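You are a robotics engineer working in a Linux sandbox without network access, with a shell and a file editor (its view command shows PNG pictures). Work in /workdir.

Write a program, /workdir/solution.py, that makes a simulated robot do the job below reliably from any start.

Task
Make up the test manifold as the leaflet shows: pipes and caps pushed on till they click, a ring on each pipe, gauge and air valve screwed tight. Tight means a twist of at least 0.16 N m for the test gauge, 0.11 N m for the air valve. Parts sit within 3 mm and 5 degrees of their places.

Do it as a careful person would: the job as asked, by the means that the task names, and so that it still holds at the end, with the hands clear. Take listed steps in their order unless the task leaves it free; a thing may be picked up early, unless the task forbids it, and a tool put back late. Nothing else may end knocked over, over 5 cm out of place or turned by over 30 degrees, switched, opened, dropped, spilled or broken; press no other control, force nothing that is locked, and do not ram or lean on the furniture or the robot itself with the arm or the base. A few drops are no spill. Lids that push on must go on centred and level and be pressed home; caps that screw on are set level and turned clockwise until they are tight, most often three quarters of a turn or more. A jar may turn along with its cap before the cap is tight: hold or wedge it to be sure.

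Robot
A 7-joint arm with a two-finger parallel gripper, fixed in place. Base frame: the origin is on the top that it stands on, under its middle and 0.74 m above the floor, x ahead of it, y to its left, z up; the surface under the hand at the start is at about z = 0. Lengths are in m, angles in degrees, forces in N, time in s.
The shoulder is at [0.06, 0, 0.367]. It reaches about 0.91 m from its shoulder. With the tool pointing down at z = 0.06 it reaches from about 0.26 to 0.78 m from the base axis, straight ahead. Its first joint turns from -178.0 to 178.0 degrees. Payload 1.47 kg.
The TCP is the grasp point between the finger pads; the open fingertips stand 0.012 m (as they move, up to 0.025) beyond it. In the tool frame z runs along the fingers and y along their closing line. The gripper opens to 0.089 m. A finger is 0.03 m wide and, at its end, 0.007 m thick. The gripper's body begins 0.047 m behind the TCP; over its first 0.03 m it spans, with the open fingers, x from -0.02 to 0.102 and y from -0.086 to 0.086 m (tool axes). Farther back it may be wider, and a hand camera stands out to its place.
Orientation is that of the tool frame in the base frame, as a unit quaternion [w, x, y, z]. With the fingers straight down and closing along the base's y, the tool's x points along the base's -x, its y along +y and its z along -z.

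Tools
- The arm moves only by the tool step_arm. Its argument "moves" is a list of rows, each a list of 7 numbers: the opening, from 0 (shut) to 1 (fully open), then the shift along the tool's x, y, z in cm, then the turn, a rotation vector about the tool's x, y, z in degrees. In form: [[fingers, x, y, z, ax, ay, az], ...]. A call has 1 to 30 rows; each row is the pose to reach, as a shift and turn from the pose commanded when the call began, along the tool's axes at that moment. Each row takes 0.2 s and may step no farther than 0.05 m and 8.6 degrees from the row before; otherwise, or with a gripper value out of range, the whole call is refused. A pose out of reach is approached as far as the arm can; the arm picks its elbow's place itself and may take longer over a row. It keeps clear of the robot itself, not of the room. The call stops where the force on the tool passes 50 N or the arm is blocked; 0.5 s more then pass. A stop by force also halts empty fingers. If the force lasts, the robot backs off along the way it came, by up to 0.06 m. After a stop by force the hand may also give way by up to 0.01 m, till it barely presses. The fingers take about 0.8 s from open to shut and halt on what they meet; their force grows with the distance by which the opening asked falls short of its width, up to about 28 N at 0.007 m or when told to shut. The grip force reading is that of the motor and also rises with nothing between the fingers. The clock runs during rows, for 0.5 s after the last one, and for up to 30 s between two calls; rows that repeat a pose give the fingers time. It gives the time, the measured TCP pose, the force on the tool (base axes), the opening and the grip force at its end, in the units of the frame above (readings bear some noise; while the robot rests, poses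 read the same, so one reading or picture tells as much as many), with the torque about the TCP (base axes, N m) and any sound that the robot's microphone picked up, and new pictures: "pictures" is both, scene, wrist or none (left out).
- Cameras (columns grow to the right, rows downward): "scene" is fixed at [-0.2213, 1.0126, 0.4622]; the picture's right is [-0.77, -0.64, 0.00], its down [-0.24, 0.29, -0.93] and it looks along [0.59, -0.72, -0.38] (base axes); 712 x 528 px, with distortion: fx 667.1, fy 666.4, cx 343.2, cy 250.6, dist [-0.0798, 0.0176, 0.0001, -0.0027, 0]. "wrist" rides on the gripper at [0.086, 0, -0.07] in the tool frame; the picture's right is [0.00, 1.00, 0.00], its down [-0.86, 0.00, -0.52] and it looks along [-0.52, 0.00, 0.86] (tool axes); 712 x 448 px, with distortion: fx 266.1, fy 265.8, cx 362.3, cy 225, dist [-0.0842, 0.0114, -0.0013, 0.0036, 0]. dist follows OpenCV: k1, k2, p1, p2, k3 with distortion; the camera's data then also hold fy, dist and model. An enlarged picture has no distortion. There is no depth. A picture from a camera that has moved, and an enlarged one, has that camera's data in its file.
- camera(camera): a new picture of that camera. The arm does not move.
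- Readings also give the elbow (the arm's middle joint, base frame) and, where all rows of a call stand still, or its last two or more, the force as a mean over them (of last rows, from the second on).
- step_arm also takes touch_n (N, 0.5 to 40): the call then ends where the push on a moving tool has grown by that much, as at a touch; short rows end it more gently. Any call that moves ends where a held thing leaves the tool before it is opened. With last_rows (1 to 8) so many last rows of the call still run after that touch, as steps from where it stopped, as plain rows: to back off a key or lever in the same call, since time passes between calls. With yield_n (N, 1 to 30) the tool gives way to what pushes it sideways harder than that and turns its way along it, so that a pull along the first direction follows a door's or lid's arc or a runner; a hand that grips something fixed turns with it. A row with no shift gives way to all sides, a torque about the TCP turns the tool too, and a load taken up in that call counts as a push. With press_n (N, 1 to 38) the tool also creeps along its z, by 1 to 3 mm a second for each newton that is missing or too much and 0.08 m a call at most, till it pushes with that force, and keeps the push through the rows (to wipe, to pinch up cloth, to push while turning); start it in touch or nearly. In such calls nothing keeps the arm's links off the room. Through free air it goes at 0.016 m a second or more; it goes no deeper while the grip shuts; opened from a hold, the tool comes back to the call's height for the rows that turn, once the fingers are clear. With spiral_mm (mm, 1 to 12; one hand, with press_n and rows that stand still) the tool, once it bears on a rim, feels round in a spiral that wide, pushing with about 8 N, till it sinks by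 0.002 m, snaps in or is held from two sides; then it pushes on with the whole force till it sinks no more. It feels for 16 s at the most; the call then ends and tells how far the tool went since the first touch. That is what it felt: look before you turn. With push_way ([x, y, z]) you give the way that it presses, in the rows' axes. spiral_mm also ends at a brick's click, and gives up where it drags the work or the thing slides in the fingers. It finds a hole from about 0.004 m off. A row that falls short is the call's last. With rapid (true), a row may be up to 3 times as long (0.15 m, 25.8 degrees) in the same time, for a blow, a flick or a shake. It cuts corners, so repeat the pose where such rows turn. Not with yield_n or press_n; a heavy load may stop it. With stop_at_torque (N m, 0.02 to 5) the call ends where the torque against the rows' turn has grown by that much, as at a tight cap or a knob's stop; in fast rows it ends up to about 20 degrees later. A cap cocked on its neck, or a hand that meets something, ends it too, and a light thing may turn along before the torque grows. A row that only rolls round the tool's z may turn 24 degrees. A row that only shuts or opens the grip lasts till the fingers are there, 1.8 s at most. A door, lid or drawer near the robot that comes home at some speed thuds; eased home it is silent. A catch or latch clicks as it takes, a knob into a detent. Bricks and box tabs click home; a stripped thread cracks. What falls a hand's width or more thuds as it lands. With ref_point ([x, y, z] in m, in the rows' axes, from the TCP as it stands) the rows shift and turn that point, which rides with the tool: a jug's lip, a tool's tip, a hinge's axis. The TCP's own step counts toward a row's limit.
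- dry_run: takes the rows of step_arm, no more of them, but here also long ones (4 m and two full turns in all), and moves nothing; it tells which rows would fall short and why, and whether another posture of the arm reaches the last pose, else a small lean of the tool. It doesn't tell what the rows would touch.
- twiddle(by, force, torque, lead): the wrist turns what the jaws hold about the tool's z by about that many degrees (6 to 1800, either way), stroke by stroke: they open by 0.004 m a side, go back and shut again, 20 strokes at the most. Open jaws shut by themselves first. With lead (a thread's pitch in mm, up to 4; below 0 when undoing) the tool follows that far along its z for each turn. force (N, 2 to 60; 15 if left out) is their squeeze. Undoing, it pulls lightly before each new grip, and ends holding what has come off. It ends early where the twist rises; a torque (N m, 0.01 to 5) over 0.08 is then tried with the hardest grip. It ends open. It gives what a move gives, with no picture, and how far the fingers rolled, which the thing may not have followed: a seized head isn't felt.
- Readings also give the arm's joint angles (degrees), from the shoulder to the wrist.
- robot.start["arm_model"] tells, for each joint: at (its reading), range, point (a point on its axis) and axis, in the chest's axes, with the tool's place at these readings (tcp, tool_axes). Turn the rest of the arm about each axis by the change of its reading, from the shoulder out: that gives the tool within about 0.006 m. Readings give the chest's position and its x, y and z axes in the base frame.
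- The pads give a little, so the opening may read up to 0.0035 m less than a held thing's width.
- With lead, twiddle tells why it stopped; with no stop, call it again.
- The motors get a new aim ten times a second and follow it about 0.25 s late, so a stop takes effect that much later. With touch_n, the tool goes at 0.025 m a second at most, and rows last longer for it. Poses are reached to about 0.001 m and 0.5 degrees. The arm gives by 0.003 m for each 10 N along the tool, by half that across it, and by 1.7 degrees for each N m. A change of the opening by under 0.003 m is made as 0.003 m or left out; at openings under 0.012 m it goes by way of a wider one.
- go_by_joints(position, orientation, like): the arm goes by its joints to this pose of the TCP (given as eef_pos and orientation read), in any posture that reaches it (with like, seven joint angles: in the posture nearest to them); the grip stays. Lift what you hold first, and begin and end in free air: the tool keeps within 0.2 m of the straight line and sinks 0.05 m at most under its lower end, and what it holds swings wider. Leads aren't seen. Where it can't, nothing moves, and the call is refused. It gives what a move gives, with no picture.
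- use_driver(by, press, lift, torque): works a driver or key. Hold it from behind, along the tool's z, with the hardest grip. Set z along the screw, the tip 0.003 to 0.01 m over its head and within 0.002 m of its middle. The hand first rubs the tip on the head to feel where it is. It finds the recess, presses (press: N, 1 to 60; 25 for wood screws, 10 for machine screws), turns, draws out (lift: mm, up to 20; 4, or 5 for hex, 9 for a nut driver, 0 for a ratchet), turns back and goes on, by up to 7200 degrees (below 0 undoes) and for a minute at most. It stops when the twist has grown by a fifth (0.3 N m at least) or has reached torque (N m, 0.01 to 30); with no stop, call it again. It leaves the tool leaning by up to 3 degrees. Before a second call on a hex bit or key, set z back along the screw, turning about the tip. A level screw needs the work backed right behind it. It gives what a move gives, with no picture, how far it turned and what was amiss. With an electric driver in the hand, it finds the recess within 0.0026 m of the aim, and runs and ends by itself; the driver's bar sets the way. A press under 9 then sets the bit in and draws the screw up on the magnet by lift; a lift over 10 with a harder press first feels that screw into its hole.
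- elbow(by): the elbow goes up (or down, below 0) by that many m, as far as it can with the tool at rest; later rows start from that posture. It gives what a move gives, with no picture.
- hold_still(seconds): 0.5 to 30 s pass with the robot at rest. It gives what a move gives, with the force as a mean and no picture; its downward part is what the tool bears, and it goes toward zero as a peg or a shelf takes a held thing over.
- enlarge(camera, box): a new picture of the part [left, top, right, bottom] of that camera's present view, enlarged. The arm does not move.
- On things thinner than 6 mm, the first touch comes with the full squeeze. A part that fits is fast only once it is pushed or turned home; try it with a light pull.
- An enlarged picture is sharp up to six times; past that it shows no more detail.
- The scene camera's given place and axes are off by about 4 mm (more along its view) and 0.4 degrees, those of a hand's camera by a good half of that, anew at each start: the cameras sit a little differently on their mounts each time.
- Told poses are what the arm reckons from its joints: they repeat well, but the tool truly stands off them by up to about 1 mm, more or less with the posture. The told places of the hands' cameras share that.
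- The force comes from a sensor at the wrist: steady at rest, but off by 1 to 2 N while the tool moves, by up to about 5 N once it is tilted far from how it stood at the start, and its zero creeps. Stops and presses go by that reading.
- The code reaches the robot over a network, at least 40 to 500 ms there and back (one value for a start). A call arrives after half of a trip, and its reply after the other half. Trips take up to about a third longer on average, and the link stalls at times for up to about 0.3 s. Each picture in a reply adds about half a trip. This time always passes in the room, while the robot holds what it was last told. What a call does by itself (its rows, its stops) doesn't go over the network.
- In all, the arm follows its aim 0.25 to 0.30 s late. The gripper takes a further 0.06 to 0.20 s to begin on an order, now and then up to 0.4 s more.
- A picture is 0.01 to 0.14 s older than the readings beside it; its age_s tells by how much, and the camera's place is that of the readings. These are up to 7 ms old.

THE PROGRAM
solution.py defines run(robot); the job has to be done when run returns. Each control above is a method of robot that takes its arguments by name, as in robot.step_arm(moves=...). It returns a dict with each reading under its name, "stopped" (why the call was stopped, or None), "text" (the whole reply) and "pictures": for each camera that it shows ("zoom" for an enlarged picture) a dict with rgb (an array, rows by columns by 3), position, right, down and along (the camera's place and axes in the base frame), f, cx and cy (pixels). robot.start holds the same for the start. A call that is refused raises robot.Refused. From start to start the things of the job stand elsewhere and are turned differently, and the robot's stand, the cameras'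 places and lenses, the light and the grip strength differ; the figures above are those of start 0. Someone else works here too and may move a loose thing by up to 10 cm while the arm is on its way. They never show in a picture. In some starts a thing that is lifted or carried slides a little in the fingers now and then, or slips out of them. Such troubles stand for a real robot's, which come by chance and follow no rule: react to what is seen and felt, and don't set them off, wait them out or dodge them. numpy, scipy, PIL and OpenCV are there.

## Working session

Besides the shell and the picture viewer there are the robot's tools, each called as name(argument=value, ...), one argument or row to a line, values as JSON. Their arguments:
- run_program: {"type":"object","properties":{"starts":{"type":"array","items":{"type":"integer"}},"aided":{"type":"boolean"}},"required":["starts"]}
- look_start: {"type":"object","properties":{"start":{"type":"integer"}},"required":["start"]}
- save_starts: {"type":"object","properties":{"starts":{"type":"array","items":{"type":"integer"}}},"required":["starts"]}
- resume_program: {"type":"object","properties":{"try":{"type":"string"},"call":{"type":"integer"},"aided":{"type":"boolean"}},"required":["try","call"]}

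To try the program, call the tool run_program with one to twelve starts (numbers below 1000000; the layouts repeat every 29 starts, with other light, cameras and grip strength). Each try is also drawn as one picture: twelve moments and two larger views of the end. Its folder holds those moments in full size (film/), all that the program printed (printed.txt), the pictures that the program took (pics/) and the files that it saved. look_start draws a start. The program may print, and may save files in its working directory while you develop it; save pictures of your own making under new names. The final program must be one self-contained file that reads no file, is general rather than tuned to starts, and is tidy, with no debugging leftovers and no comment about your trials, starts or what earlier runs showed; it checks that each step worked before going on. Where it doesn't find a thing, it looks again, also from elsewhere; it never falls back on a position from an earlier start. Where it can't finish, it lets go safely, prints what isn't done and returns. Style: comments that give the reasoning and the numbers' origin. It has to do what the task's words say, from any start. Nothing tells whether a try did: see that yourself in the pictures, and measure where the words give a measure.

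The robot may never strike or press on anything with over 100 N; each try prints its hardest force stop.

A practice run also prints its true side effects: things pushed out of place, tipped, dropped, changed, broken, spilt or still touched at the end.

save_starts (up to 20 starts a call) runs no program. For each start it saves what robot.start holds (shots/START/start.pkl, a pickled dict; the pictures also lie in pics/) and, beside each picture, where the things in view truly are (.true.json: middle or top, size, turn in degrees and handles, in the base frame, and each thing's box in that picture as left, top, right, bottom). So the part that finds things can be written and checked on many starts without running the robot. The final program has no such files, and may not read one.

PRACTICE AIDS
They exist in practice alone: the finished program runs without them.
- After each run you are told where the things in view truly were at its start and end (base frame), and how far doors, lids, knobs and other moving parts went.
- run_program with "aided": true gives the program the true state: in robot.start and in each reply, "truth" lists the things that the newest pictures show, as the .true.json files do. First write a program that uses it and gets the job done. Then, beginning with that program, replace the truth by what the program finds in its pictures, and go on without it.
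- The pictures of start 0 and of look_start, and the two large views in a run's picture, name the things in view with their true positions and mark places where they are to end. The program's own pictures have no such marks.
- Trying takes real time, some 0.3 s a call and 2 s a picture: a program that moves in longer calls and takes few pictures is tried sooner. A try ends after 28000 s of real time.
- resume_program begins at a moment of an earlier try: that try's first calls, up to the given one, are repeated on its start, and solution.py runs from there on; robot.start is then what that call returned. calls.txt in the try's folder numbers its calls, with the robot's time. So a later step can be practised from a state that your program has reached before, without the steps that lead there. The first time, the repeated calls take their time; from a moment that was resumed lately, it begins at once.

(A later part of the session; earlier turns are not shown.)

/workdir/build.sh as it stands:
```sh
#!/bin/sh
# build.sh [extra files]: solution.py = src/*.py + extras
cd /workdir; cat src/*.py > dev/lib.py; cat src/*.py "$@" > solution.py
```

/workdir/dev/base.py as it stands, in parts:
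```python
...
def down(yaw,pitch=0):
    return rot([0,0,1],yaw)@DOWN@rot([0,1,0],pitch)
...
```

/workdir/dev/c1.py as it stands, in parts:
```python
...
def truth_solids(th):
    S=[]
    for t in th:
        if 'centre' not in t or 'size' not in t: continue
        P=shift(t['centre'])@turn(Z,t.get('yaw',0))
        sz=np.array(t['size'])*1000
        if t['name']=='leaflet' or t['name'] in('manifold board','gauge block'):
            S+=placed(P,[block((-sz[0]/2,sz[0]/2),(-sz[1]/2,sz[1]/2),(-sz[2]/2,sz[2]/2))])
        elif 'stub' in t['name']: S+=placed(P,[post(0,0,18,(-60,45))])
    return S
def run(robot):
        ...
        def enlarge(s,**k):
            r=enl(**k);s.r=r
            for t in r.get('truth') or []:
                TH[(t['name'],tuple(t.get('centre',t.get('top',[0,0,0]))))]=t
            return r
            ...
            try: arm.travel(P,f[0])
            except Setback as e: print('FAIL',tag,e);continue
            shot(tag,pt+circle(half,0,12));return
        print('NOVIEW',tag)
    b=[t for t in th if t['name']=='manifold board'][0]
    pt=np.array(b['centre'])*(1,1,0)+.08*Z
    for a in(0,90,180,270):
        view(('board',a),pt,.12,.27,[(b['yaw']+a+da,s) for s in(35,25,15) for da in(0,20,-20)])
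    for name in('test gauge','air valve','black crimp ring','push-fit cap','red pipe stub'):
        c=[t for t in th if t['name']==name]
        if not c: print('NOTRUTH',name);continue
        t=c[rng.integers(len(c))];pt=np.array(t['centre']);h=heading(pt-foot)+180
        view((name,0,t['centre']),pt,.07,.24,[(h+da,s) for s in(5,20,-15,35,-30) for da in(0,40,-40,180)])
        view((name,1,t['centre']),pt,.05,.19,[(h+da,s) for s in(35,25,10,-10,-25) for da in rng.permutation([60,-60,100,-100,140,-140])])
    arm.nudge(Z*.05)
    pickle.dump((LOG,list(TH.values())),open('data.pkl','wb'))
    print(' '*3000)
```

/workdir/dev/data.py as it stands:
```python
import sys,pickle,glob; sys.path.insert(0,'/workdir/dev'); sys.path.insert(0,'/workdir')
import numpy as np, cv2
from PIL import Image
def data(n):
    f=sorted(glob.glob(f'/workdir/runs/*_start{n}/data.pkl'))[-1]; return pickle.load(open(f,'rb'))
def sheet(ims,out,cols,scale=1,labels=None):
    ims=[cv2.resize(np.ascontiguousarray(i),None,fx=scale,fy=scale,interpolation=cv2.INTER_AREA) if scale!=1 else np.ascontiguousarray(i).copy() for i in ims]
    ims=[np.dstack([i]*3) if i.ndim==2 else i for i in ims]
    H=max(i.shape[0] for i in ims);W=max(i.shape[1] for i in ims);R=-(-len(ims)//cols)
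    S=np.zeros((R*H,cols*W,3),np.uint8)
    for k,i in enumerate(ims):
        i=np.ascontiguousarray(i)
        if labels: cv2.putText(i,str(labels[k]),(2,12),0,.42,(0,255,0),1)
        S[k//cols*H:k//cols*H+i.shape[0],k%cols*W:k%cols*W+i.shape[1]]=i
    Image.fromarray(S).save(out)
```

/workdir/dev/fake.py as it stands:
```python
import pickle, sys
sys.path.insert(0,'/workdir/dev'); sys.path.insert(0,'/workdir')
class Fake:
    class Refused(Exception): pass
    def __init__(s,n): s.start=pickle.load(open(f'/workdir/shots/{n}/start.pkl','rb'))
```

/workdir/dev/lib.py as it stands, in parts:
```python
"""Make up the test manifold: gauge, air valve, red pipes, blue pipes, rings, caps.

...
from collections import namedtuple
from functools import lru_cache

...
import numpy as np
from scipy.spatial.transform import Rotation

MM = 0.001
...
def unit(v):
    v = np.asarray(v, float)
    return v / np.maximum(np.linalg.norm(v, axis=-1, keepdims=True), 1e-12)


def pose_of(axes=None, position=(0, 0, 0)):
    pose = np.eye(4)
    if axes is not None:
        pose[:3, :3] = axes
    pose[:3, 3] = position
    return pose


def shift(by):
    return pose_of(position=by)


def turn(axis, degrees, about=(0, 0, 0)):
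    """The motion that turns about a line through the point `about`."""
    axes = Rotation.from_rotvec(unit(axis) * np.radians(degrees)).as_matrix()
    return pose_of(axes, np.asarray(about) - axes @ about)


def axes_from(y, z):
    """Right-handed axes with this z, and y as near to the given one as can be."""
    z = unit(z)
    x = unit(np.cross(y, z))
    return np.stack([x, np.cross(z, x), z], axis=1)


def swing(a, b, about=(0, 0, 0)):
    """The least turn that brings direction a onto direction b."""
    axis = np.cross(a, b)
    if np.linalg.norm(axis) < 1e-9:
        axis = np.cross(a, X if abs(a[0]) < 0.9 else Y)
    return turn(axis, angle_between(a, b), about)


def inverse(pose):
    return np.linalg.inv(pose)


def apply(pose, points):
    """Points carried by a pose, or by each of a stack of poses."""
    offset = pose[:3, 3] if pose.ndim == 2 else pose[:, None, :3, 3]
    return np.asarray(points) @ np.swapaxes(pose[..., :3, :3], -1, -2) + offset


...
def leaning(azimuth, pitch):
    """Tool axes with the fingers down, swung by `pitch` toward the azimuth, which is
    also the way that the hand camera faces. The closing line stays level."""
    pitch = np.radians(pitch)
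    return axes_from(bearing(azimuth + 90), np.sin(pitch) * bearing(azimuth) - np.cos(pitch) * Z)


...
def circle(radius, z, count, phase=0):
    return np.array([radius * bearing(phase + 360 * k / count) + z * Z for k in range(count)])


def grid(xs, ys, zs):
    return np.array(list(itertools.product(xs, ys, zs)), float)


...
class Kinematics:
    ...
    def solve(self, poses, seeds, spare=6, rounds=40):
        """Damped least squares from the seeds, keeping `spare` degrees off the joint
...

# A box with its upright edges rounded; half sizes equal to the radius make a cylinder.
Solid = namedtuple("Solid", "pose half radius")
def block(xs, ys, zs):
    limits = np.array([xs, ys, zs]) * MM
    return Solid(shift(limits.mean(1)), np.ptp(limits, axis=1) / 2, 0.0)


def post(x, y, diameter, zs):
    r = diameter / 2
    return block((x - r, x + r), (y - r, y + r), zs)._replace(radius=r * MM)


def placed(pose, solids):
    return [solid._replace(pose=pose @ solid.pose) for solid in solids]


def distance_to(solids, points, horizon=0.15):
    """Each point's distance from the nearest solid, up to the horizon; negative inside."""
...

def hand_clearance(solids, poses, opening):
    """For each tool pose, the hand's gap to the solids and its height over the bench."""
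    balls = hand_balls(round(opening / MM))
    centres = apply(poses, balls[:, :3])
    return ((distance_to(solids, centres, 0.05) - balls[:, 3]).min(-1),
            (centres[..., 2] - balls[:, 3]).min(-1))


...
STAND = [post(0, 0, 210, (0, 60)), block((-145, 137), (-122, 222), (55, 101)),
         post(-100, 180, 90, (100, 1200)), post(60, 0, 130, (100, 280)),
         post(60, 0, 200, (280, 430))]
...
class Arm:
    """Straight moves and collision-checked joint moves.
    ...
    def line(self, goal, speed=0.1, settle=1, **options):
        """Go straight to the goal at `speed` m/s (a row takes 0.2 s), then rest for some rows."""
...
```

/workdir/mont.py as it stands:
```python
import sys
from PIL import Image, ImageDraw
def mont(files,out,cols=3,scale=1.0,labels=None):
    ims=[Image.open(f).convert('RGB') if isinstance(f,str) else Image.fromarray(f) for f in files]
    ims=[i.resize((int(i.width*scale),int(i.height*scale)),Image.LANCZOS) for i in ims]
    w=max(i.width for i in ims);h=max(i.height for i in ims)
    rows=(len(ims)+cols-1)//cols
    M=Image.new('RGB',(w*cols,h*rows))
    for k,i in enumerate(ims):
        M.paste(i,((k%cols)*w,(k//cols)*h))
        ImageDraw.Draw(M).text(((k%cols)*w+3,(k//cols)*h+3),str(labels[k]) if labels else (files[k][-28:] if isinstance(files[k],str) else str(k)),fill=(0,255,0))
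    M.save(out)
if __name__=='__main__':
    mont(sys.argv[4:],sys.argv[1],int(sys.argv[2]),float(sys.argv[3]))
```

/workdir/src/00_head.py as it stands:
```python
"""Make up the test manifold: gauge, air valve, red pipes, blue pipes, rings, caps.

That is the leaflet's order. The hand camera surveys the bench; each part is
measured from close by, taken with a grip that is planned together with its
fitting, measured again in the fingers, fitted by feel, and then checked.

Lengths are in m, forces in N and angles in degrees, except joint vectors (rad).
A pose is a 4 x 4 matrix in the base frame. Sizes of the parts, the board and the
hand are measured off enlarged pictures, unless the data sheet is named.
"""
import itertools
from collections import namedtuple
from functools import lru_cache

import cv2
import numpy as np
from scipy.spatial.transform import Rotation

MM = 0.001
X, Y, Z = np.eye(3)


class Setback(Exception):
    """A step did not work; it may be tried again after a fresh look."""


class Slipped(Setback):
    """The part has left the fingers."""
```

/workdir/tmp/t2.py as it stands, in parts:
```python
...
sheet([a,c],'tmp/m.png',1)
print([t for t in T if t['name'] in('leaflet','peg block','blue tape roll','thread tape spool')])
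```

View /workdir/tmp/m.png

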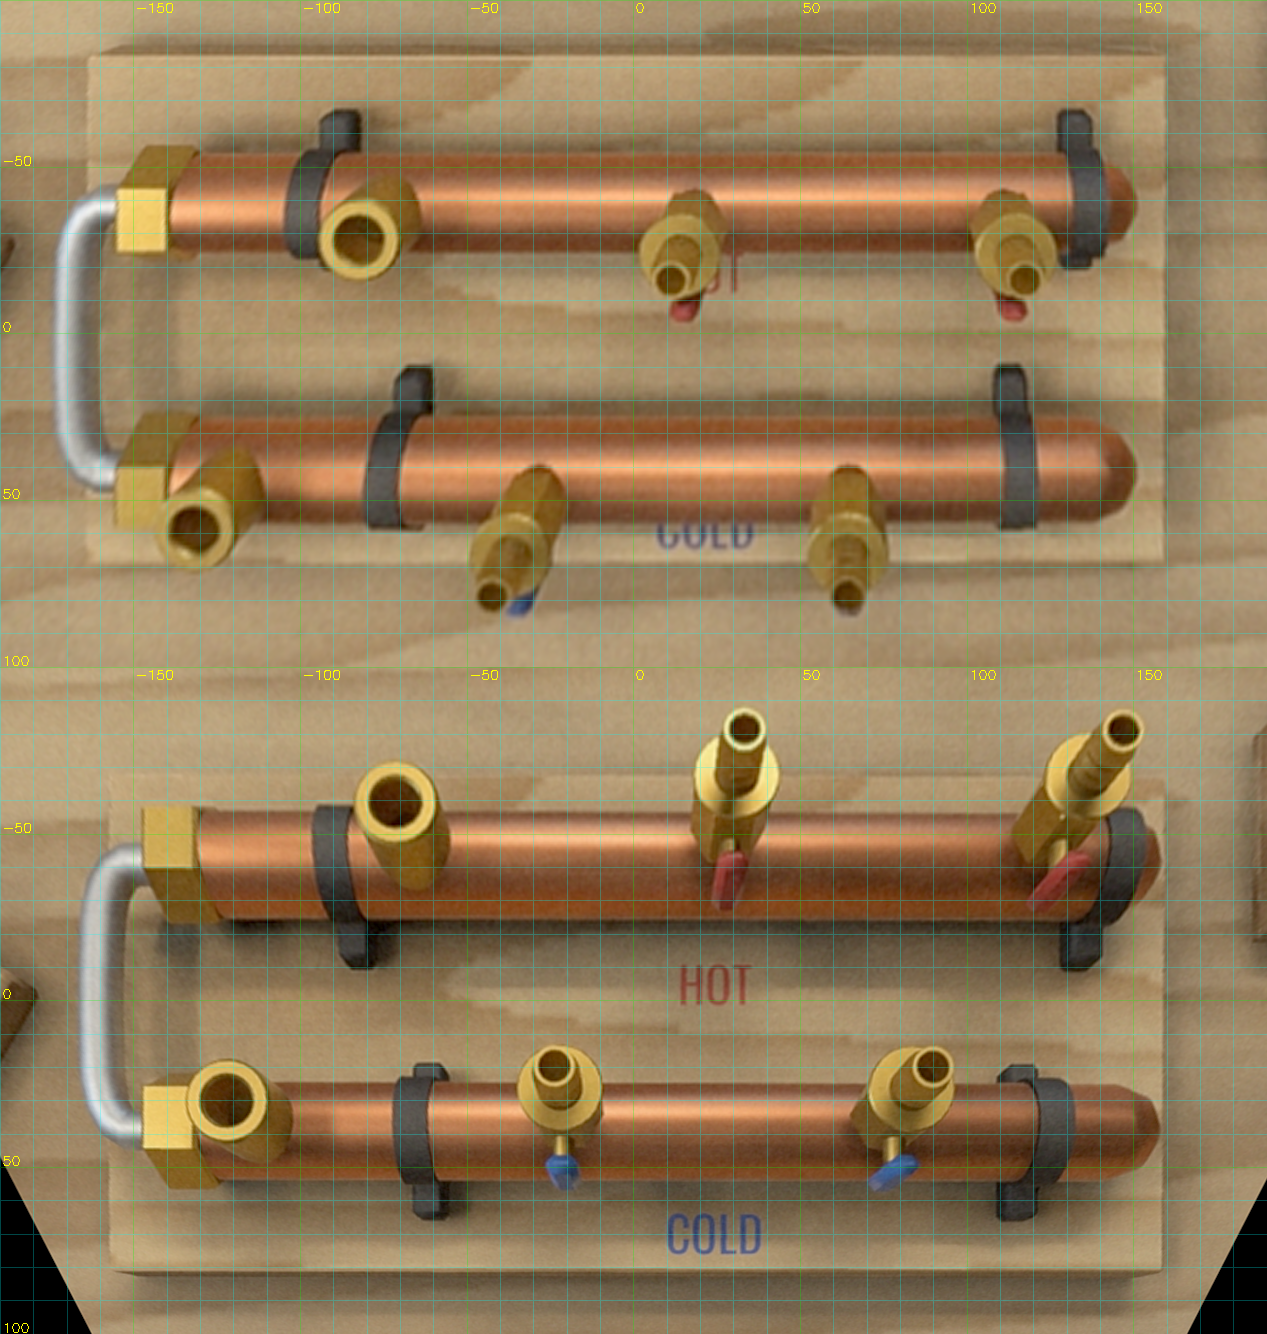

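```bash
cd /workdir && python3 -c "
import sys; sys.path.insert(0,'dev')
from data import *
ims=[]
for n in (1,13):
    L,T=data(n)
    ims+=[l[1]['rgb'][60:390,190:520] for l in L if l[0][0] not in('survey','board') and l[0][1]==(1 if n==1 else 0)]
L,T=data(7); ims+=[l[1]['rgb'][60:390,190:520] for l in L if l[0][0] not in('survey','board') and l[0][1]==1]
sheet(ims,'tmp/m.png',5,.9)
"; python3 mont.py tmp/m2.png 3 .66 shots/1/pics/000_scene.png shots/24/pics/000_scene.png shots/9/pics/000_scene.png 2>&1 | tail -1; ls shots/1/pics pics | head -20
```

```text
pics:

shots/1/pics:
000_scene.json
000_scene.png
000_scene.true.json
000_wrist.json
000_wrist.png
000_wrist.true.json
```

View /workdir/tmp/m.png

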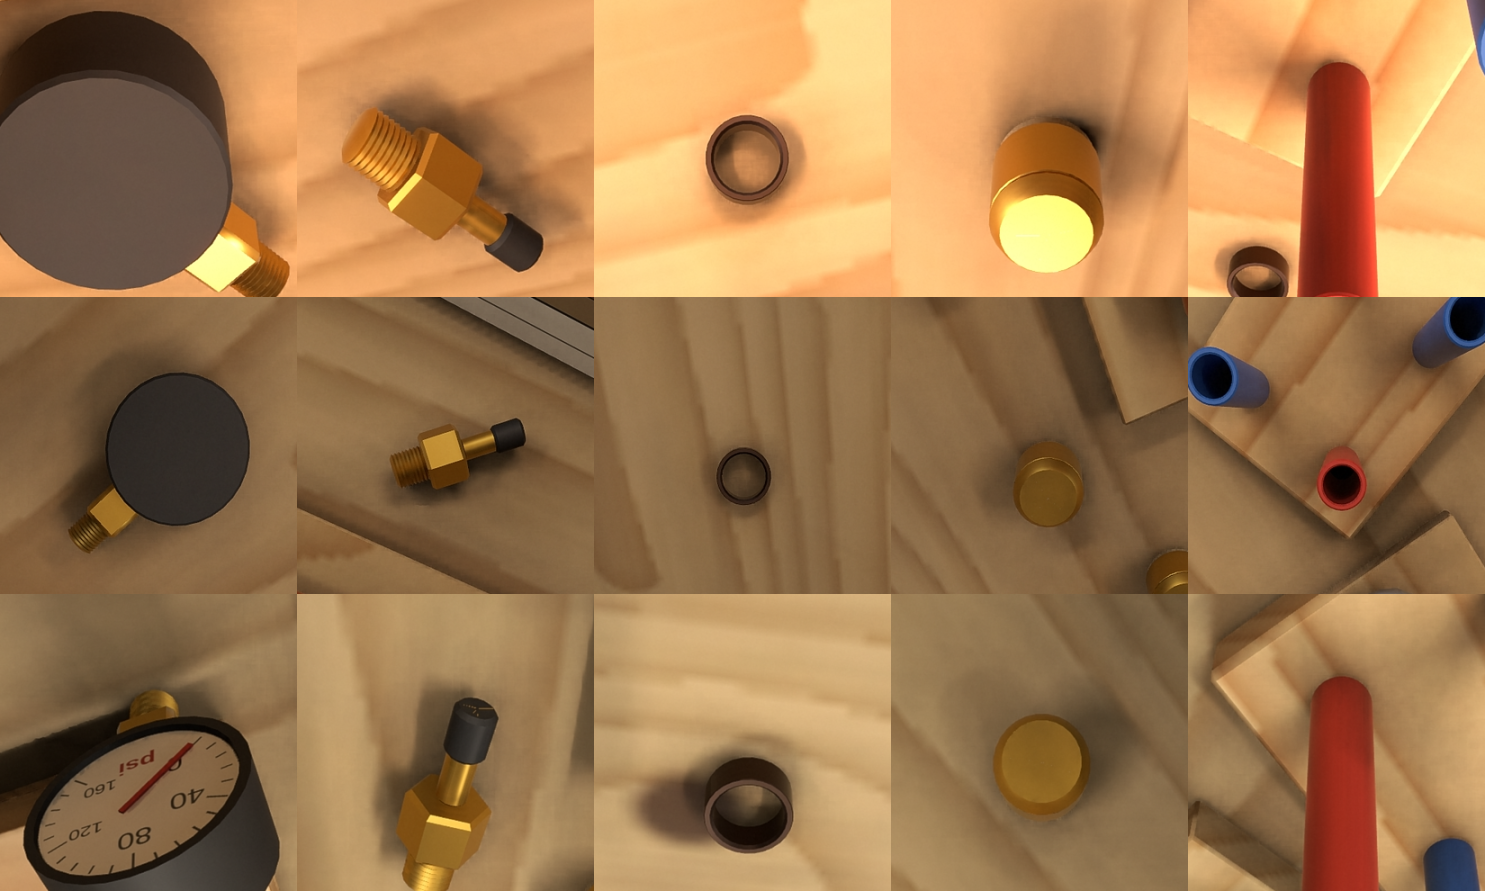

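```bash
cd /workdir && python3 - <<'EOF'
s=open('src/30_world.py').read()
s=s.replace('''def hand_clearance''','''def crossings(solids, starts, end):
    """Which solids (rows) lie across the straight lines from the starts to the end. The
    solids are shrunk by 0.3 mm, so that a point on a surface is not hidden by it."""
    crossed = np.zeros((len(solids), len(starts)), bool)
    for row, (pose, half, radius) in zip(crossed, solids):
        a = (starts - pose[:3, 3]) @ pose[:3, :3]
        way = (end - starts) @ pose[:3, :3] + 1e-12
        limits = (np.multiply.outer((-1, 1), half - 0.3 * MM)[:, None] - a) / way
        enter, leave = np.maximum(limits.min(0).max(1), 0), np.minimum(limits.max(0).min(1), 1)
        nearest = np.clip(-(a * way)[:, :2].sum(1) / (way ** 2)[:, :2].sum(1), enter, leave)
        off_axis = np.linalg.norm((a + nearest[:, None] * way)[:, :2], axis=1)
        row[:] = (enter < leave) & ((off_axis < radius - 0.3 * MM) | (radius == 0))
    return crossed


def hand_clearance''')
s=s.replace("# A box with its upright edges rounded; half sizes equal to the radius make a cylinder.","# A box or, with a radius, a cylinder about the z of its pose.")
open('src/30_world.py','w').write(s)
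EOF
cat > src/35_shapes.py <<'EOF'
# ---------------------------------------------------------------- what the things look like

BLACK, BRASS, COPPER, RED, BLUE, WHITE, PLAIN = range(7)      # PLAIN: no telling colour
Piece = namedtuple("Piece", "colour corners solid")
Thing = namedtuple("Thing", "shape pose")


def at(x=0, y=0, z=0, axis=Z):
    return shift(np.array([x, y, z]) * MM) @ swing(Z, axis)


def lathe(colour, profile, pose=at(), sides=24):
    """A turned piece. The profile lists (diameter, height) in mm, from the foot round to the top."""
    corners = np.array([circle(d / 2, z, sides) for d, z in profile]) * MM
    diameters, heights = np.array(profile).T
    solid = post(0, 0, diameters.max(), (heights.min(), heights.max()))
    return Piece(colour, apply(pose, corners), placed(pose, [solid])[0])


def rod(colour, diameter, low, high, pose=at(), sides=24):
    return lathe(colour, [(0, low), (diameter, low), (diameter, high), (0, high)], pose, sides)


def slab(colour, xs, ys, zs, pose=at()):
    solid, = placed(pose, [block(xs, ys, zs)])
    cube = np.array([circle(r * np.sqrt(2), z, 4, 45) for r, z in ((0, -1), (1, -1), (1, 1), (0, 1))])
    return Piece(colour, apply(solid.pose, cube * solid.half), solid)


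class Shape:
    """Pieces, as samples along their edges and spots on their faces.

    `fold` is the least turn about z after which the thing looks the same (0: any).
    """

    def __init__(self, name, pieces, spacing=2, fold=0):
        self.name, self.fold, self.spacing = name, fold, spacing * MM
        self.solids = [piece.solid for piece in pieces]
        self.corners = np.vstack([piece.corners.reshape(-1, 3) for piece in pieces])
        self.middle = (self.corners.min(0) + self.corners.max(0)) / 2
        self.radius = np.linalg.norm(self.corners - self.middle, axis=1).max()
        edges, facets = [], []
        for index, (colour, corners, _) in enumerate(pieces):
            beside = np.roll(corners, -1, 1)
            areas = np.cross(beside[1:] - corners[:-1], corners[1:] - beside[:-1])
            normals = np.pad(unit(areas), ((1, 1), (0, 0), (0, 0)))
            label = np.full(corners.shape, (index, colour, 0))
            edges += [np.stack(columns, 2).reshape(-1, 5, 3) for columns in (
                (corners, beside, normals[:-1], normals[1:], label),
                (corners[:-1], corners[1:], normals[1:-1], np.roll(normals[1:-1], 1, 1), label[1:]))]
            facets.append(np.stack((corners[:-1], beside[:-1], corners[1:], beside[1:], areas,
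                                    label[1:]), 2).reshape(-1, 6, 3))

        edges = np.vstack(edges)
        lengths = np.linalg.norm(edges[:, 1] - edges[:, 0], axis=1)
        counts = np.ceil(lengths / self.spacing - 1e-6).astype(int)
        along = np.concatenate([(np.arange(n) + 0.5) / n for n in counts])[:, None]
        start, end, left, right, label = np.swapaxes(edges.repeat(counts, 0), 0, 1)
        self.edge_points, self.edge_ways = start + along * (end - start), unit(end - start)
        self.edge_sides, self.edge_labels = np.array([left, right]), label[:, :2].astype(int)
        self.edge_sharp = (left * right).sum(1) < np.cos(np.radians(28))

        facets = np.vstack(facets)
        areas = np.cumsum(np.linalg.norm(facets[:, 4], axis=1))
        u, v, w = qmc.Halton(3, scramble=False).random(int(areas[-1] / (2 * self.spacing) ** 2)).T
        a, b, c, d, area, label = np.swapaxes(facets[np.searchsorted(areas, u * areas[-1])], 0, 1)
        v, w = v[:, None], w[:, None]
        self.spots = (1 - w) * (a + v * (b - a)) + w * (c + v * (d - c))
        self.spot_normals, self.spot_labels = unit(area), label[:, :2].astype(int)


def centre_of(thing):
    return apply(thing.pose, thing.shape.middle)


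def solids_of(things):
    return [solid for shape, pose in things for solid in placed(pose, shape.solids)]


# Every part has its origin at the end that goes on first, and z along its axis.
THREAD = lathe(BRASS, [(0, 0), (11.2, 0), (12.4, 1), (12.4, 12)])
GAUGE = Shape("test gauge", [
    THREAD, slab(BRASS, (-7, 7), (-7, 7), (12, 28)),
    lathe(BLACK, [(0, -12), (50.4, -12), (52, -11.2), (52, 12), (46, 12)], at(z=52, axis=-Y), 36),
    lathe(PLAIN, [(46, 11), (0, 11)], at(z=52, axis=-Y), 36)], fold=360)
VALVE = Shape("air valve", [
    THREAD, rod(BRASS, 20.7, 12, 26, sides=6), lathe(BRASS, [(7.4, 26), (7.4, 38)]),
    lathe(BLACK, [(0, 38), (9.6, 38), (9.6, 48), (8, 49), (0, 49)])], 1.5, fold=60)
RED_PIPE, BLUE_PIPE = (Shape(name, [lathe(colour, [(12, 0), (16, 0), (16, 85), (12, 85)])])
                       for name, colour in (("red pipe", RED), ("blue pipe", BLUE)))
RING = Shape("ring", [lathe(BLACK, [(17.3, 0), (20.5, 0), (20.5, 8.5), (17.3, 8.5), (17.3, 0)])], 1.2)
CAP = Shape("cap", [lathe(BRASS, [(21, 2), (24.5, 2), (24.5, 24), (20, 27), (0, 27)]),
                    lathe(PLAIN, [(16.5, 0), (21, 0), (21, 2)])], 1.5)

# The board's frame has x along the headers, away from the link pipe, and y toward HOT.
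GAUGE_PORT, VALVE_PORT = (-65, 40), (-110, -40)
BARBS = [((25, 40), RED), ((115, 40), RED), ((-20, -40), BLUE), ((70, -40), BLUE)]
PORT_TOP, SHOULDER, BARB_TOP = 67.5, 82, 98


def port(x, y):
    return [lathe(BRASS, [(22.5, 42), (22.5, PORT_TOP - 1), (20.5, PORT_TOP), (13.5, PORT_TOP)], at(x, y))]


def barb(x, y):
    return [rod(BRASS, 21.5, SHOULDER - 2, SHOULDER, at(x, y)),
            lathe(BRASS, [(10.8, SHOULDER), (10.8, 95), (9.5, BARB_TOP), (7.3, BARB_TOP)], at(x, y))]


def manifold():
    pieces = [slab(PLAIN, (-170, 170), (-80, 80), (0, 19)), rod(PLAIN, 12, -46, 46, at(-164, 0, 38, Y)),
              *port(*GAUGE_PORT), *port(*VALVE_PORT)]
    for y, clips in ((40, (-90, 137)), (-40, (-67, 118))):
        header = at(0, y, 38, X)
        pieces += [lathe(COPPER, [(29, -135), (29, 146), (20, 153), (0, 155)], header),
                   rod(BRASS, 34, -149, -135, header @ turn(Z, 30), 6)]
        for x in clips:
            pieces += [lathe(BLACK, [(32, x - 5), (32, x + 5)], header),
                       slab(BLACK, (x - 5, x + 5), (y - 24, y + 24), (19, 26))]
    for (x, y), colour in BARBS:
        pieces += [*barb(x, y), rod(BRASS, 20, 54, 76, at(x, y), 6),
                   slab(colour, (x - 4, x + 4), (y - 20, y - 15), (52, 78))]
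    return pieces


MANIFOLD = Shape("manifold", manifold(), 4, fold=360)
MOUTHS = Shape("mouths", [*port(*GAUGE_PORT), *port(*VALVE_PORT),
                          *(piece for place, _ in BARBS for piece in barb(*place))], fold=360)
LEAFLET = Shape("leaflet", [slab(WHITE, (-210, 210), (0, 4), (0, 305), at(y=-96) @ turn(X, -30)),
                            slab(WHITE, (-210, 210), (-96, 96), (0, 4))], 15, fold=360)
GAUGE_BLOCK = Shape("gauge block", [slab(PLAIN, (-70, 70), (-35, 35), (0, 19))] + [
    lathe(BLACK, [(14, 19), (0, 19)], at(x)) for x in (-40, 40)], 3, fold=180)
PEG_BLOCK = Shape("peg block", [slab(PLAIN, (-50, 50), (-55, 55), (0, 18))] + [
    rod(PLAIN, 11, 18, 34, at(x, y)) for x in (-25, 25) for y in (-30, 30)], 4, fold=180)


EOF
sed -i 's/^from scipy.spatial.transform import Rotation/from scipy.spatial.transform import Rotation\nfrom scipy.stats import qmc/' src/00_head.py
cat > src/50_eye.py <<'EOF'
# ---------------------------------------------------------------- the hand camera

def camera_pose(data):
    return pose_of(axes_from(data["down"], data["along"]), data["position"])


def ramp(value, zero, one):
    return np.clip((value - zero) / (one - zero), 0, 1)


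def sample(image, pixels):
    """An image's values at these pixels (n x m x 2)."""
    return cv2.remap(image, pixels.astype(np.float32), None, cv2.INTER_LINEAR,
                     borderMode=cv2.BORDER_REPLICATE)


# What shows of a thing in one picture, in the thing's own frame: points on its edges and
# their directions, which of them outline it, and spots on it and beside it, with colours.
Sketch = namedtuple("Sketch", "edges ways outline spots colours beside not_colours")


class Picture:
    """An enlarged picture, which has no distortion."""

    def __init__(self, eye, data, fingers):
        self.eye, self.fingers = eye, fingers
        self.rgb = np.asarray(data["rgb"])
        self.size = np.array(self.rgb.shape[1::-1])
        self.told = camera_pose(data)
        self.f, self.centre = data["f"], np.array([data["cx"], data["cy"]])

    @property
    def pose(self):
        return self.told @ self.eye.error

    @cached_property
    def tones(self):
        """Logarithms of the colours, in which an edge is as strong in shade as in light."""
        return np.log(cv2.GaussianBlur(self.rgb.astype(np.float32), (0, 0), 0.7) + 10)

    def project(self, points):
        local = (points - self.pose[:3, 3]) @ self.pose[:3, :3]
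        return self.f * local[..., :2] / np.maximum(local[..., 2:], MM) + self.centre

    def on_level(self, pixels, z):
        """Where the pixels' rays meet a level plane."""
        rays = np.c_[(pixels - self.centre) / self.f, np.ones(len(pixels))] @ self.pose[:3, :3].T
        return self.pose[:3, 3] + rays * (z - self.pose[2, 3]) / np.minimum(rays[:, 2:], -0.01)

    def shows(self, points, solids):
        inside = (np.abs(self.project(points) - self.size / 2) < self.size / 2 - 3).all(1)
        return inside & ~crossings(solids + self.fingers, points, self.pose[:3, 3]).any(0)

    def sketch(self, thing, solids=()):
        shape, pose = thing
        camera = apply(inverse(pose), self.pose[:3, 3])

        def in_sight(chosen, points, pieces):
            chosen = np.flatnonzero(chosen)
            hidden = crossings(shape.solids, points[chosen], camera)
            hidden[pieces[chosen], np.arange(len(chosen))] = False
            return chosen[~hidden.any(0) & self.shows(apply(pose, points[chosen]), list(solids))]

        sight = unit(camera - shape.edge_points)
        facing = ((shape.edge_sides * sight).sum(2) > 0).sum(0)
        edges = in_sight((facing == 1) | (facing == 2) & shape.edge_sharp,
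                         shape.edge_points, shape.edge_labels[:, 0])
        outward = unit(np.cross(shape.edge_ways[edges], sight[edges]))
        outward *= np.sign((outward * shape.edge_sides[:, edges].sum(0)).sum(1))[:, None]
        beside = shape.edge_points[edges] + 1.5 * shape.spacing * outward
        outline = ~crossings(shape.solids, 2 * beside - camera, camera).any(0) & (facing[edges] == 1)
        telling = outline & (shape.edge_labels[edges, 1] != PLAIN)
        # Faces seen at a glance are a pixel or two wide, so their colour is unsure.
        square_on = (shape.spot_normals * unit(camera - shape.spots)).sum(1) > 0.3
        spots = in_sight(square_on & (shape.spot_labels[:, 1] != PLAIN), shape.spots, shape.spot_labels[:, 0])
        return Sketch(shape.edge_points[edges], shape.edge_ways[edges], outline, shape.spots[spots],
                      shape.spot_labels[spots, 1], beside[telling], shape.edge_labels[edges[telling], 1])


class Eye:
    """The hand camera."""

    SIGHT = 13      # the middle of the view beside the fingers is this far off the tool's z

    def __init__(self, robot, arm):
        self.robot, self.arm = robot, arm
        data = robot.start["pictures"]["wrist"]
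        self.mount = inverse(arm.pose) @ camera_pose(data)
        self.error = np.eye(4)          # from the told mount to the true one
        self.size = np.array(data["rgb"].shape[1::-1])
        self.lens = np.array([[data["f"], 0, data["cx"]], [0, data["fy"], data["cy"]], [0, 0, 1]])
        self.distortion = np.array(data["dist"], float)

    def stance(self, point, azimuth, slant, distance):
        """The tool pose that sees the point, facing the azimuth at `slant` from straight down."""
        axes = leaning(azimuth, slant - self.SIGHT)
        return pose_of(axes, point - leaning(azimuth, slant)[:, 2] * distance - axes @ self.mount[:3, 3])

    def shoot(self, points):
        """An enlarged picture that takes in these points, as far as the camera sees them."""
        local = apply(inverse(self.arm.pose @ self.mount), points)
        local[:, :2] = np.clip(local[:, :2] / np.maximum(local[:, 2:], MM), -1.5, 1.5)
        local[:, 2] = 1
        pixels = cv2.projectPoints(local, np.zeros(3), np.zeros(3), self.lens, self.distortion)[0][:, 0]
        low, high = np.clip(pixels.min(0), 0, self.size), np.clip(pixels.max(0), 0, self.size)
        # Enlarging keeps the picture's shape, and adds no detail past six times.
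        half = self.size * np.clip(((high - low) / self.size).max(), 1 / 6, 1) / 2
        middle = np.clip((low + high) / 2, half, self.size - half)
        box = np.r_[middle - half, middle + half].round().astype(int).tolist()
        return Picture(self, self.robot.enlarge(camera="wrist", box=box)["pictures"]["zoom"], [])


EOF
sed -i 's/from functools import lru_cache/from functools import cached_property, lru_cache/' src/00_head.py; ./build.sh
cat > dev/vis.py <<'EOF'
from data import *
from fake import Fake
from lib import *
import lib
NAMES={'test gauge':GAUGE,'air valve':VALVE,'black crimp ring':RING,'push-fit cap':CAP,'red pipe stub':RED_PIPE,'blue pipe stub':BLUE_PIPE,'manifold board':MANIFOLD,'leaflet':LEAFLET,'gauge block':GAUGE_BLOCK,'peg block':PEG_BLOCK}
def true_things(T):
    out=[]
    for t in T:
        sh=NAMES.get(t['name'])
        if sh is None: continue
        R=turn(Z,t['yaw'])@turn(X,t['tilt']);c=np.array(t['centre'])
        if sh in(MANIFOLD,LEAFLET,GAUGE_BLOCK,PEG_BLOCK): P=shift(c*[1,1,0])@R
        else: P=shift(c)@R@shift(-sh.middle)
        if any(o.shape is sh and np.linalg.norm(o.pose[:3,3]-P[:3,3])<.005 for o in out): continue
        out.append(Thing(sh,P))
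    return out
def setup(n):
    L,T=data(n);r=Fake(n);arm=Arm(r,lambda:[]);eye=Eye(r,arm)
    return eye,[(l[0],Picture(eye,l[1],[])) for l in L],true_things(T)
def draw(p,things,solids=(),scale=1,spots=False,im=None,col=(0,255,0)):
    im=cv2.resize(p.rgb,None,fx=scale,fy=scale,interpolation=cv2.INTER_CUBIC) if im is None else im
    for t in things:
        s=p.sketch(t,solids)
        f=lambda P:((p.project(apply(t.pose,P))+.5)*scale-.5).round().astype(int)
        for (u,v),o in zip(f(s.edges),s.outline): cv2.circle(im,(int(u),int(v)),1 if scale>1 else 0,col if o else (0,255,255),-1)
        if spots:
            for u,v in f(s.spots): cv2.circle(im,(int(u),int(v)),0,(255,255,255),-1)
            for u,v in f(s.beside): cv2.circle(im,(int(u),int(v)),0,(255,0,255),-1)
    return im
DS=[0,1,2,4,7,10,13,15,16,21,24,27]
EOF
cat > tmp/t3.py <<'EOF'
import sys; sys.path.insert(0,'dev')
from vis import *
import time
for s in NAMES.values(): print(s.name,len(s.edge_points),len(s.spots))
rows=[]
for n in DS:
    eye,P,TH=setup(n)
    board=[t for t in TH if t.shape is MANIFOLD][0]
    W=[]
    for tag,p in P:
        g=apply(board.pose,grid(np.arange(-.45,.46,.03),np.arange(-.2,.2,.03),[0]))
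        g=g[p.shows(g+.0005*Z,solids_of(TH)+STAND)&(distance_to(solids_of(TH),g)>.006)]
        if len(g): W.append(sample(p.tones,p.project(g)[None])[0])
    W=np.vstack(W);w=np.median(W,0)
    st=np.log(Fake(n).start['pictures']['wrist']['rgb'][:140,200:520].reshape(-1,3)+10.)
    print(n,(np.exp(w)-10).round(),(np.exp(np.median(st,0))-10).round(),(-np.diff(w)).round(2))
    rows+=[(n,6,*(x-w)) for x in W]
    for tag,p in P:
        for t in TH:
            if t.shape in (GAUGE_BLOCK,PEG_BLOCK): continue
            if t.shape is not LEAFLET and t.shape is not MANIFOLD and not p.shows(centre_of(t)[None],[])[0]: continue
            if tag[0]=='survey' and t.shape not in(LEAFLET,GAUGE): continue
            s=p.sketch(t,solids_of([o for o in TH if o is not t])+STAND)
            if len(s.spots): rows+=[(n,c,*(x-w)) for c,x in zip(s.colours,sample(p.tones,p.project(apply(t.pose,s.spots))[None])[0])]
rows=np.array(rows);np.save('tmp/col.npy',rows)
cols=[(0,0,0),(220,180,0),(255,100,0),(220,0,80),(0,0,255),(130,130,130),(0,170,0)]
ims=[np.full((700,700,3),255,np.uint8) for _ in range(2)]
rng=np.random.default_rng(0)
sel=np.concatenate([rng.permutation(np.flatnonzero(rows[:,1]==c))[:5000] for c in range(7)])
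for im in ims:
  for k in np.arange(-3,3,.2): 
    cv2.line(im,(int(200+k*300),0),(int(200+k*300),700),(225,)*3 if abs(k)>.01 else (100,)*3);cv2.line(im,(0,int(480-k*300)),(700,int(480-k*300)),(225,)*3 if abs(k)>.01 else (100,)*3)
for n,c,r,g,b in rows[rng.permutation(sel)]:
    cv2.circle(ims[0],(int(200+(r-g)*300),int(480-(g-b)*300)),0,cols[int(c)],-1)
    cv2.circle(ims[1],(int(200-r*300),int(480-(r-b)*300)),0,cols[int(c)],-1)
sheet(ims,'tmp/m.png',2,1,['x r-g, y g-b (grid .2)','x -r, y r-b'])
EOF
time python3 tmp/t3.py
```

```text
test gauge 2420 1240
air valve 1332 606
ring 768 414
cap 1128 587
red pipe 1224 554
blue pipe 1224 554
manifold 10008 6921
leaflet 616 951
gauge block 720 1549
peg block 1344 1016
0 [165. 127.  83.] [147. 111.  70.] [0.24 0.39]
1 [254. 184. 115.] [235. 161.  97.] [0.31 0.44]
2 [152. 117.  83.] [160. 122.  87.] [0.24 0.31]
4 [212. 163. 106.] [204. 157. 101.] [0.25 0.41]
7 [199. 162. 111.] [213. 174. 120.] [0.2  0.35]
10 [151. 114.  76.] [129.  91.  56.] [0.26 0.37]
13 [138. 106.  69.] [133.  97.  60.] [0.24 0.38]
15 [142. 116.  79.] [138. 110.  74.] [0.19 0.34]
16 [177. 135.  96.] [179. 136.  96.] [0.25 0.32]
21 [224. 186. 130.] [213. 175. 122.] [0.18 0.33]
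24 [160. 125.  84.] [154. 118.  80.] [0.23 0.37]
27 [223. 178. 124.] [239. 194. 138.] [0.21 0.34]
real	0m26.473s
user	0m25.223s
sys	0m0.476s
```

View /workdir/tmp/m.png

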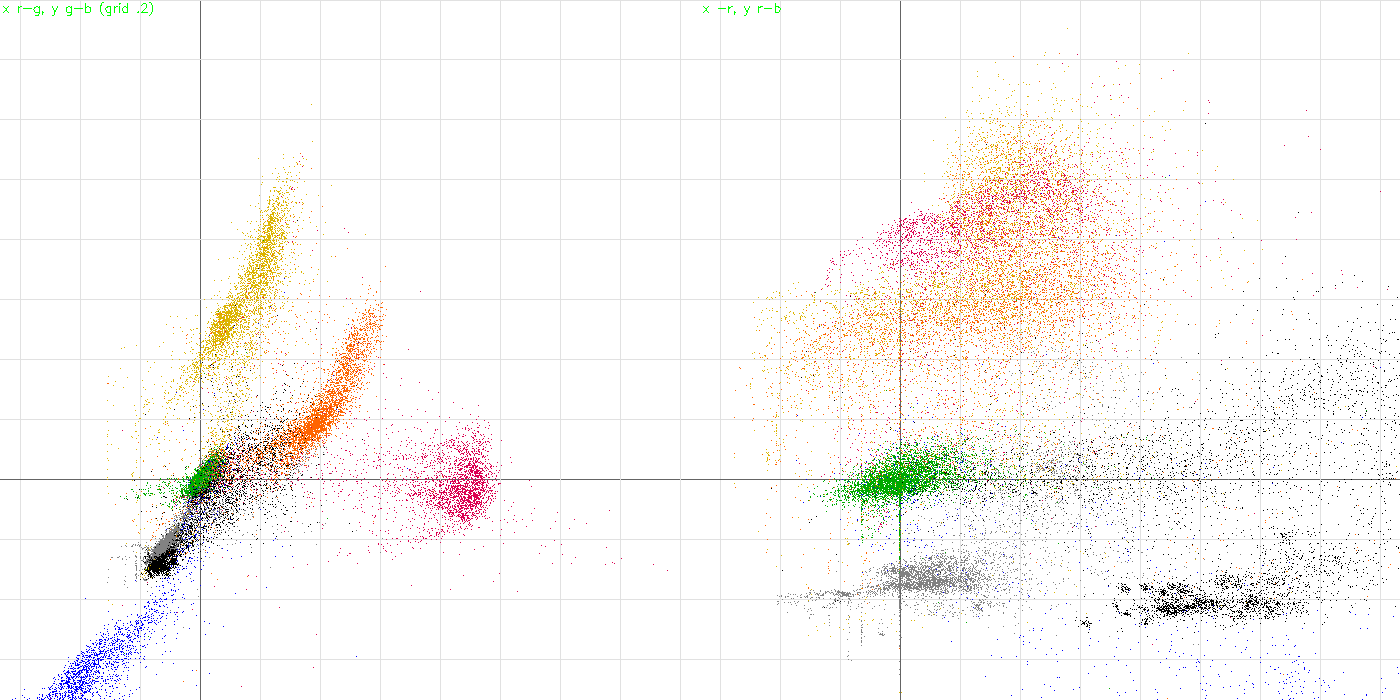

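```bash
cd /workdir && python3 - <<'EOF'
s=open('src/50_eye.py').read()
s=s.replace('''    def project(self''','''    @cached_property
    def colours(self):
        """How well each pixel fits each colour (0 to 1). Colours are judged against the
        bench's wood, which cancels the light; each ramp lies in the gap between two of them."""
        r, g, b = np.moveaxis(self.tones - self.eye.wood, 2, 0)
        redder, yellower = r - g, g - b
        brass = ramp(np.minimum(yellower, yellower - 2 * redder + 0.08), 0.12, 0.26)
        red = ramp(redder - np.maximum(yellower, 0), 0.42, 0.6)
        blue = ramp(redder + yellower, -0.55, -0.72)
        dark = ramp(r, -0.45, -0.72)
        copper = ramp(redder - yellower / 2, 0.08, 0.18) * ramp(yellower, 0, 0.08) * (1 - red)
        white = ramp(redder + yellower, -0.15, -0.25) * (1 - blue) * (1 - dark)
        black = dark * (1 - brass) * (1 - red) * (1 - blue) * (1 - copper * ramp(r, -1.1, -0.8))
        return np.dstack([black, brass, copper, red, blue, white]).astype(np.float16)

    def colour_at(self, points, colours):
        u, v = np.moveaxis(np.clip(self.project(points) + 0.5, 0, self.size - 1).astype(int), -1, 0)
        return self.colours[v, u, colours].astype(np.float32)

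    def project(self''')
s=s.replace('''        self.size = np.array(data["rgb"].shape[1::-1])
        self.lens''','''        self.size = np.array(data["rgb"].shape[1::-1])
        # Pine in a middling light, until the bench has been found and measured.
        self.wood = np.log(np.float32([180, 140, 95]) + 10)
        self.lens''')
open('src/50_eye.py','w').write(s)
EOF
cat > src/55_fit.py <<'EOF'
# ---------------------------------------------------------------- fitting shapes to pictures

def play(turns, shifts):
    """How far a pose may be off: degrees about, and mm along, three axes."""
    return np.r_[np.radians(np.broadcast_to(turns, 3)), np.broadcast_to(shifts, 3) * MM] + 1e-6


AT_REST = play((0, 0, 20), (10, 10, 0))
FREE = play(20, 10)


def nearest_edges(picture, pose, sketch, reach):
    """Looks across each sketched edge for a real one, within about `reach`. Gives the
    directions looked in, the offsets found (px), their contrasts and the reach in px."""
    points = apply(pose, sketch.edges)
    pixels = picture.project(points)
    across = unit(picture.project(apply(pose, sketch.edges + MM * sketch.ways)) - pixels)[:, ::-1] * (1, -1)
    width = np.maximum(1.5, reach * picture.f / np.linalg.norm(points - picture.pose[:3, 3], axis=1))
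    ticks = np.linspace(-2.5, 2.5, 16)
    profiles = sample(picture.tones, pixels[:, None] + (width[:, None] * ticks)[..., None] * across[:, None])
    ticks = (ticks[1:] + ticks[:-1]) / 2
    power = (np.diff(profiles, axis=1) ** 2).sum(2)
    # Shading and grain run through the whole profile; an edge stands out from them.
    power = np.maximum(power - np.percentile(power, 30, axis=1)[:, None], 1e-9) * np.exp(-ticks ** 2 / 2)
    return across, width * (power @ ticks) / power.sum(1), np.sqrt(power.sum(1)), width


def refine(thing, pictures, solids, freedom=AT_REST, reach=2 * MM, axes=np.eye(3), calibrate=False):
    """Moves a thing till its edges lie on those in the pictures, by least squares with a
    shrinking reach. `freedom` counts along `axes`. May correct the camera's mount too."""
    shape, pose = thing
    eye = pictures[0].eye
    # The mount is off by some 2 mm and 0.25 degrees (data sheet); allow twice that.
    stiffness = np.r_[freedom, play(0.5, 4) if calibrate else play(0, 0)] ** -2.0
    moved = np.zeros(12)
    for index, part in enumerate(np.geomspace(1, 0.15 * MM / reach, 15)):
        if index % 5 == 0:
            sketches = [picture.sketch(Thing(shape, pose), solids) for picture in pictures]
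        frame = pose_of(axes, apply(pose, shape.middle))
        normal, pull = np.diag(stiffness), -stiffness * moved
        for picture, sketch in zip(pictures, sketches):
            if len(sketch.edges) < 5:
                continue
            across, offsets, contrast, width = nearest_edges(picture, pose, sketch, reach * part)
            seen = apply(inverse(picture.pose) @ pose, sketch.edges)
            slope = picture.f / seen[:, 2:] * np.c_[across, -(across * seen[:, :2]).sum(1) / seen[:, 2]]
            own_slope = slope @ picture.pose[:3, :3].T @ axes
            rates = np.c_[np.cross(apply(inverse(frame) @ pose, sketch.edges), own_slope), own_slope,
                          -np.cross(seen, slope), -slope]
            # Neighbouring samples err alike, so each counts as unsure by the whole reach.
            weights = ramp(contrast, 0.02, 0.15) / (width ** 2 + 2 * offsets ** 2)
            normal += rates.T @ (rates * weights[:, None])
            pull += rates.T @ (offsets * weights)
        step = np.linalg.solve(normal, pull)
        moved += step
        own, mount = (pose_of(Rotation.from_rotvec(s[:3]).as_matrix(), s[3:]) for s in (step[:6], step[6:]))
        pose = frame @ own @ inverse(frame) @ pose
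        if calibrate:
            eye.error = eye.error @ mount
    return Thing(shape, pose)


def colour_match(thing, pictures, solids, shifts=np.zeros((1, 3))):
    """For each shift of a thing, how far it has its colours and its surroundings lack them (to 1)."""
    total, shown = np.zeros(len(shifts)), 0
    for picture in pictures:
        sketch = picture.sketch(thing, solids)
        for points, colours, sign in ((sketch.spots, sketch.colours, 1),
                                      (sketch.beside, sketch.not_colours, -1)):
            if len(points):
                some = slice(None, None, len(points) // 150 + 1)
                fits = picture.colour_at(apply(thing.pose, points[some]) + shifts[:, None], colours[some])
                total += sign * fits.mean(1) * len(sketch.spots)
        shown += len(sketch.spots)
    # A free view shows a tenth of the spots at the least; less than that proves little.
    return total / max(shown, 0.08 * (thing.shape.spot_labels[:, 1] != PLAIN).sum())


def outline_match(thing, pictures, solids):
    """The share of a thing's outline that lies on edges in the pictures."""
    hits = []
    for picture in pictures:
        sketch = picture.sketch(thing, solids)
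        if sketch.outline.any():
            _, offsets, contrast, width = nearest_edges(picture, thing.pose, sketch, 0.7 * MM)
            hits += list((ramp(contrast, 0.03, 0.12) * ramp(np.abs(offsets) / width, 1.2, 0.6))[sketch.outline])
    return sum(hits) / max(len(hits), 15)


EOF
./build.sh; cat > tmp/t4.py <<'EOF'
import sys; sys.path.insert(0,'dev')
from vis import *
import time
ims=[];CAL={}
for n in DS:
    eye,P,TH=setup(n)
    b0=[t for t in TH if t.shape is MANIFOLD][0]
    pics=[p for tag,p in P if tag[0]=='board']
    others=solids_of([t for t in TH if t is not b0])
    t=time.time()
    b=refine(b0,pics,others,play((0,0,5),(10,10,0)),4*MM,calibrate=True)
    b=refine(Thing(MOUTHS,b.pose),pics,others+solids_of([b]),play((.3,.3,5),(10,10,3)),1*MM,calibrate=True)
    d=inverse(b0.pose)@b.pose
    f=lambda M:(Rotation.from_matrix(M[:3,:3]).as_rotvec(degrees=True).round(2),(M[:3,3]*1000).round(1))
    print(n,len(pics),*f(d),'cam',*f(eye.error),round(outline_match(b,pics,others),2),round(time.time()-t,1),
      [tuple(map(float,(((refine(b,[p],others,play(0,(5,5,0)),1*MM).pose-b.pose)[:2,3]*1000).round(1)))) for p in pics])
    CAL[n]=(eye.error,b.pose)
    if n in(15,1):
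        ims+=[draw(p,[Thing(MANIFOLD,b.pose)],scale=2)[150:750] for p in pics[(n==1):(n==1)+1]]
pickle.dump(CAL,open('tmp/cal.pkl','wb'))
sheet(ims,'tmp/m.png',1)
EOF
python3 tmp/t4.py
```

```text
0 4 [ 0.14  0.42 -0.22] [-1.   0.   1.5] cam [-0.12 -0.08  0.23] [ 0.2 -0.1 -2.1] 0.81 1.5 [(-0.1, -0.2), (0.0, 0.1), (-0.0, -0.0), (0.2, -0.0)]
1 4 [0.05 0.54 0.3 ] [-1.  -0.8  0.1] cam [ 0.04  0.16 -0.14] [ 0.1 -0.9  2.2] 0.8 1.5 [(-0.4, -0.1), (0.0, -0.0), (-0.0, 0.0), (0.1, 0.0)]
2 4 [ 0.15  0.58 -0.05] [-1.3  0.   0.1] cam [ 0.06  0.16 -0.03] [0.  0.3 3.7] 0.8 1.5 [(0.1, 0.0), (0.2, -0.1), (-0.1, 0.0), (-0.1, -0.1)]
4 4 [ 0.15  0.34 -0.2 ] [-1.4  1.2  0.4] cam [-0.26  0.1   0.18] [-2.8 -0.7 -4.9] 0.8 1.5 [(0.1, 0.2), (0.4, -0.2), (-0.1, -0.1), (-0.1, 0.1)]
7 4 [ 0.08  0.5  -0.16] [-1.3 -0.   0.7] cam [ 0.1  -0.21 -0.13] [ 1.4 -1.5 -5.2] 0.82 1.6 [(0.1, 0.0), (0.2, -0.1), (-0.1, -0.0), (0.1, 0.1)]
10 4 [0.11 0.44 0.17] [-1.  -0.4  0.9] cam [-0.03  0.13 -0.2 ] [1.5 0.6 4.4] 0.77 1.4 [(-0.0, 0.0), (-0.0, 0.0), (0.1, 0.1), (-0.0, -0.1)]
13 4 [-0.    0.55  0.12] [-0.3 -0.8 -0.6] cam [-0.19  0.01 -0.01] [ 0.3 -1.1 -2.9] 0.79 1.4 [(0.1, -0.1), (0.0, -0.2), (-0.2, 0.7), (0.1, -0.1)]
15 4 [ 0.11  0.42 -0.04] [-2.1  0.7  3.4] cam [ 0.18 -0.33 -0.32] [ 4.9  1.7 -1. ] 0.77 1.5 [(-0.5, 0.0), (-0.1, 0.4), (0.4, -0.2), (-0.3, -0.5)]
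16 4 [ 0.27  0.6  -0.22] [-0.6 -0.6  0.3] cam [0.14 0.06 0.27] [1.9 1.5 1.8] 0.81 1.4 [(0.0, -0.3), (-0.0, 0.0), (0.0, 0.1), (0.1, 0.0)]
21 4 [ 0.1   0.43 -0.18] [-0.6 -1.1  1.2] cam [-0.33 -0.25  0.2 ] [-1.1  0.4  0.9] 0.8 1.6 [(0.1, -0.2), (-0.0, 0.1), (0.0, -0.2), (-0.0, 0.2)]
24 4 [0.1  0.45 0.22] [-1.9 -0.4  0.6] cam [-0.33  0.12  0.03] [ 0.7  0.1 -4.4] 0.78 1.6 [(0.0, 0.1), (-0.1, -0.1), (0.0, 0.1), (0.0, -0.2)]
27 4 [ 0.09  0.31 -0.11] [-0.7  0.9  0.4] cam [-0.22  0.06  0.32] [-1.6  0.1 -0.9] 0.77 1.6 [(0.1, -0.1), (-0.1, -0.0), (-0.0, 0.1), (0.1, -0.0)]
```

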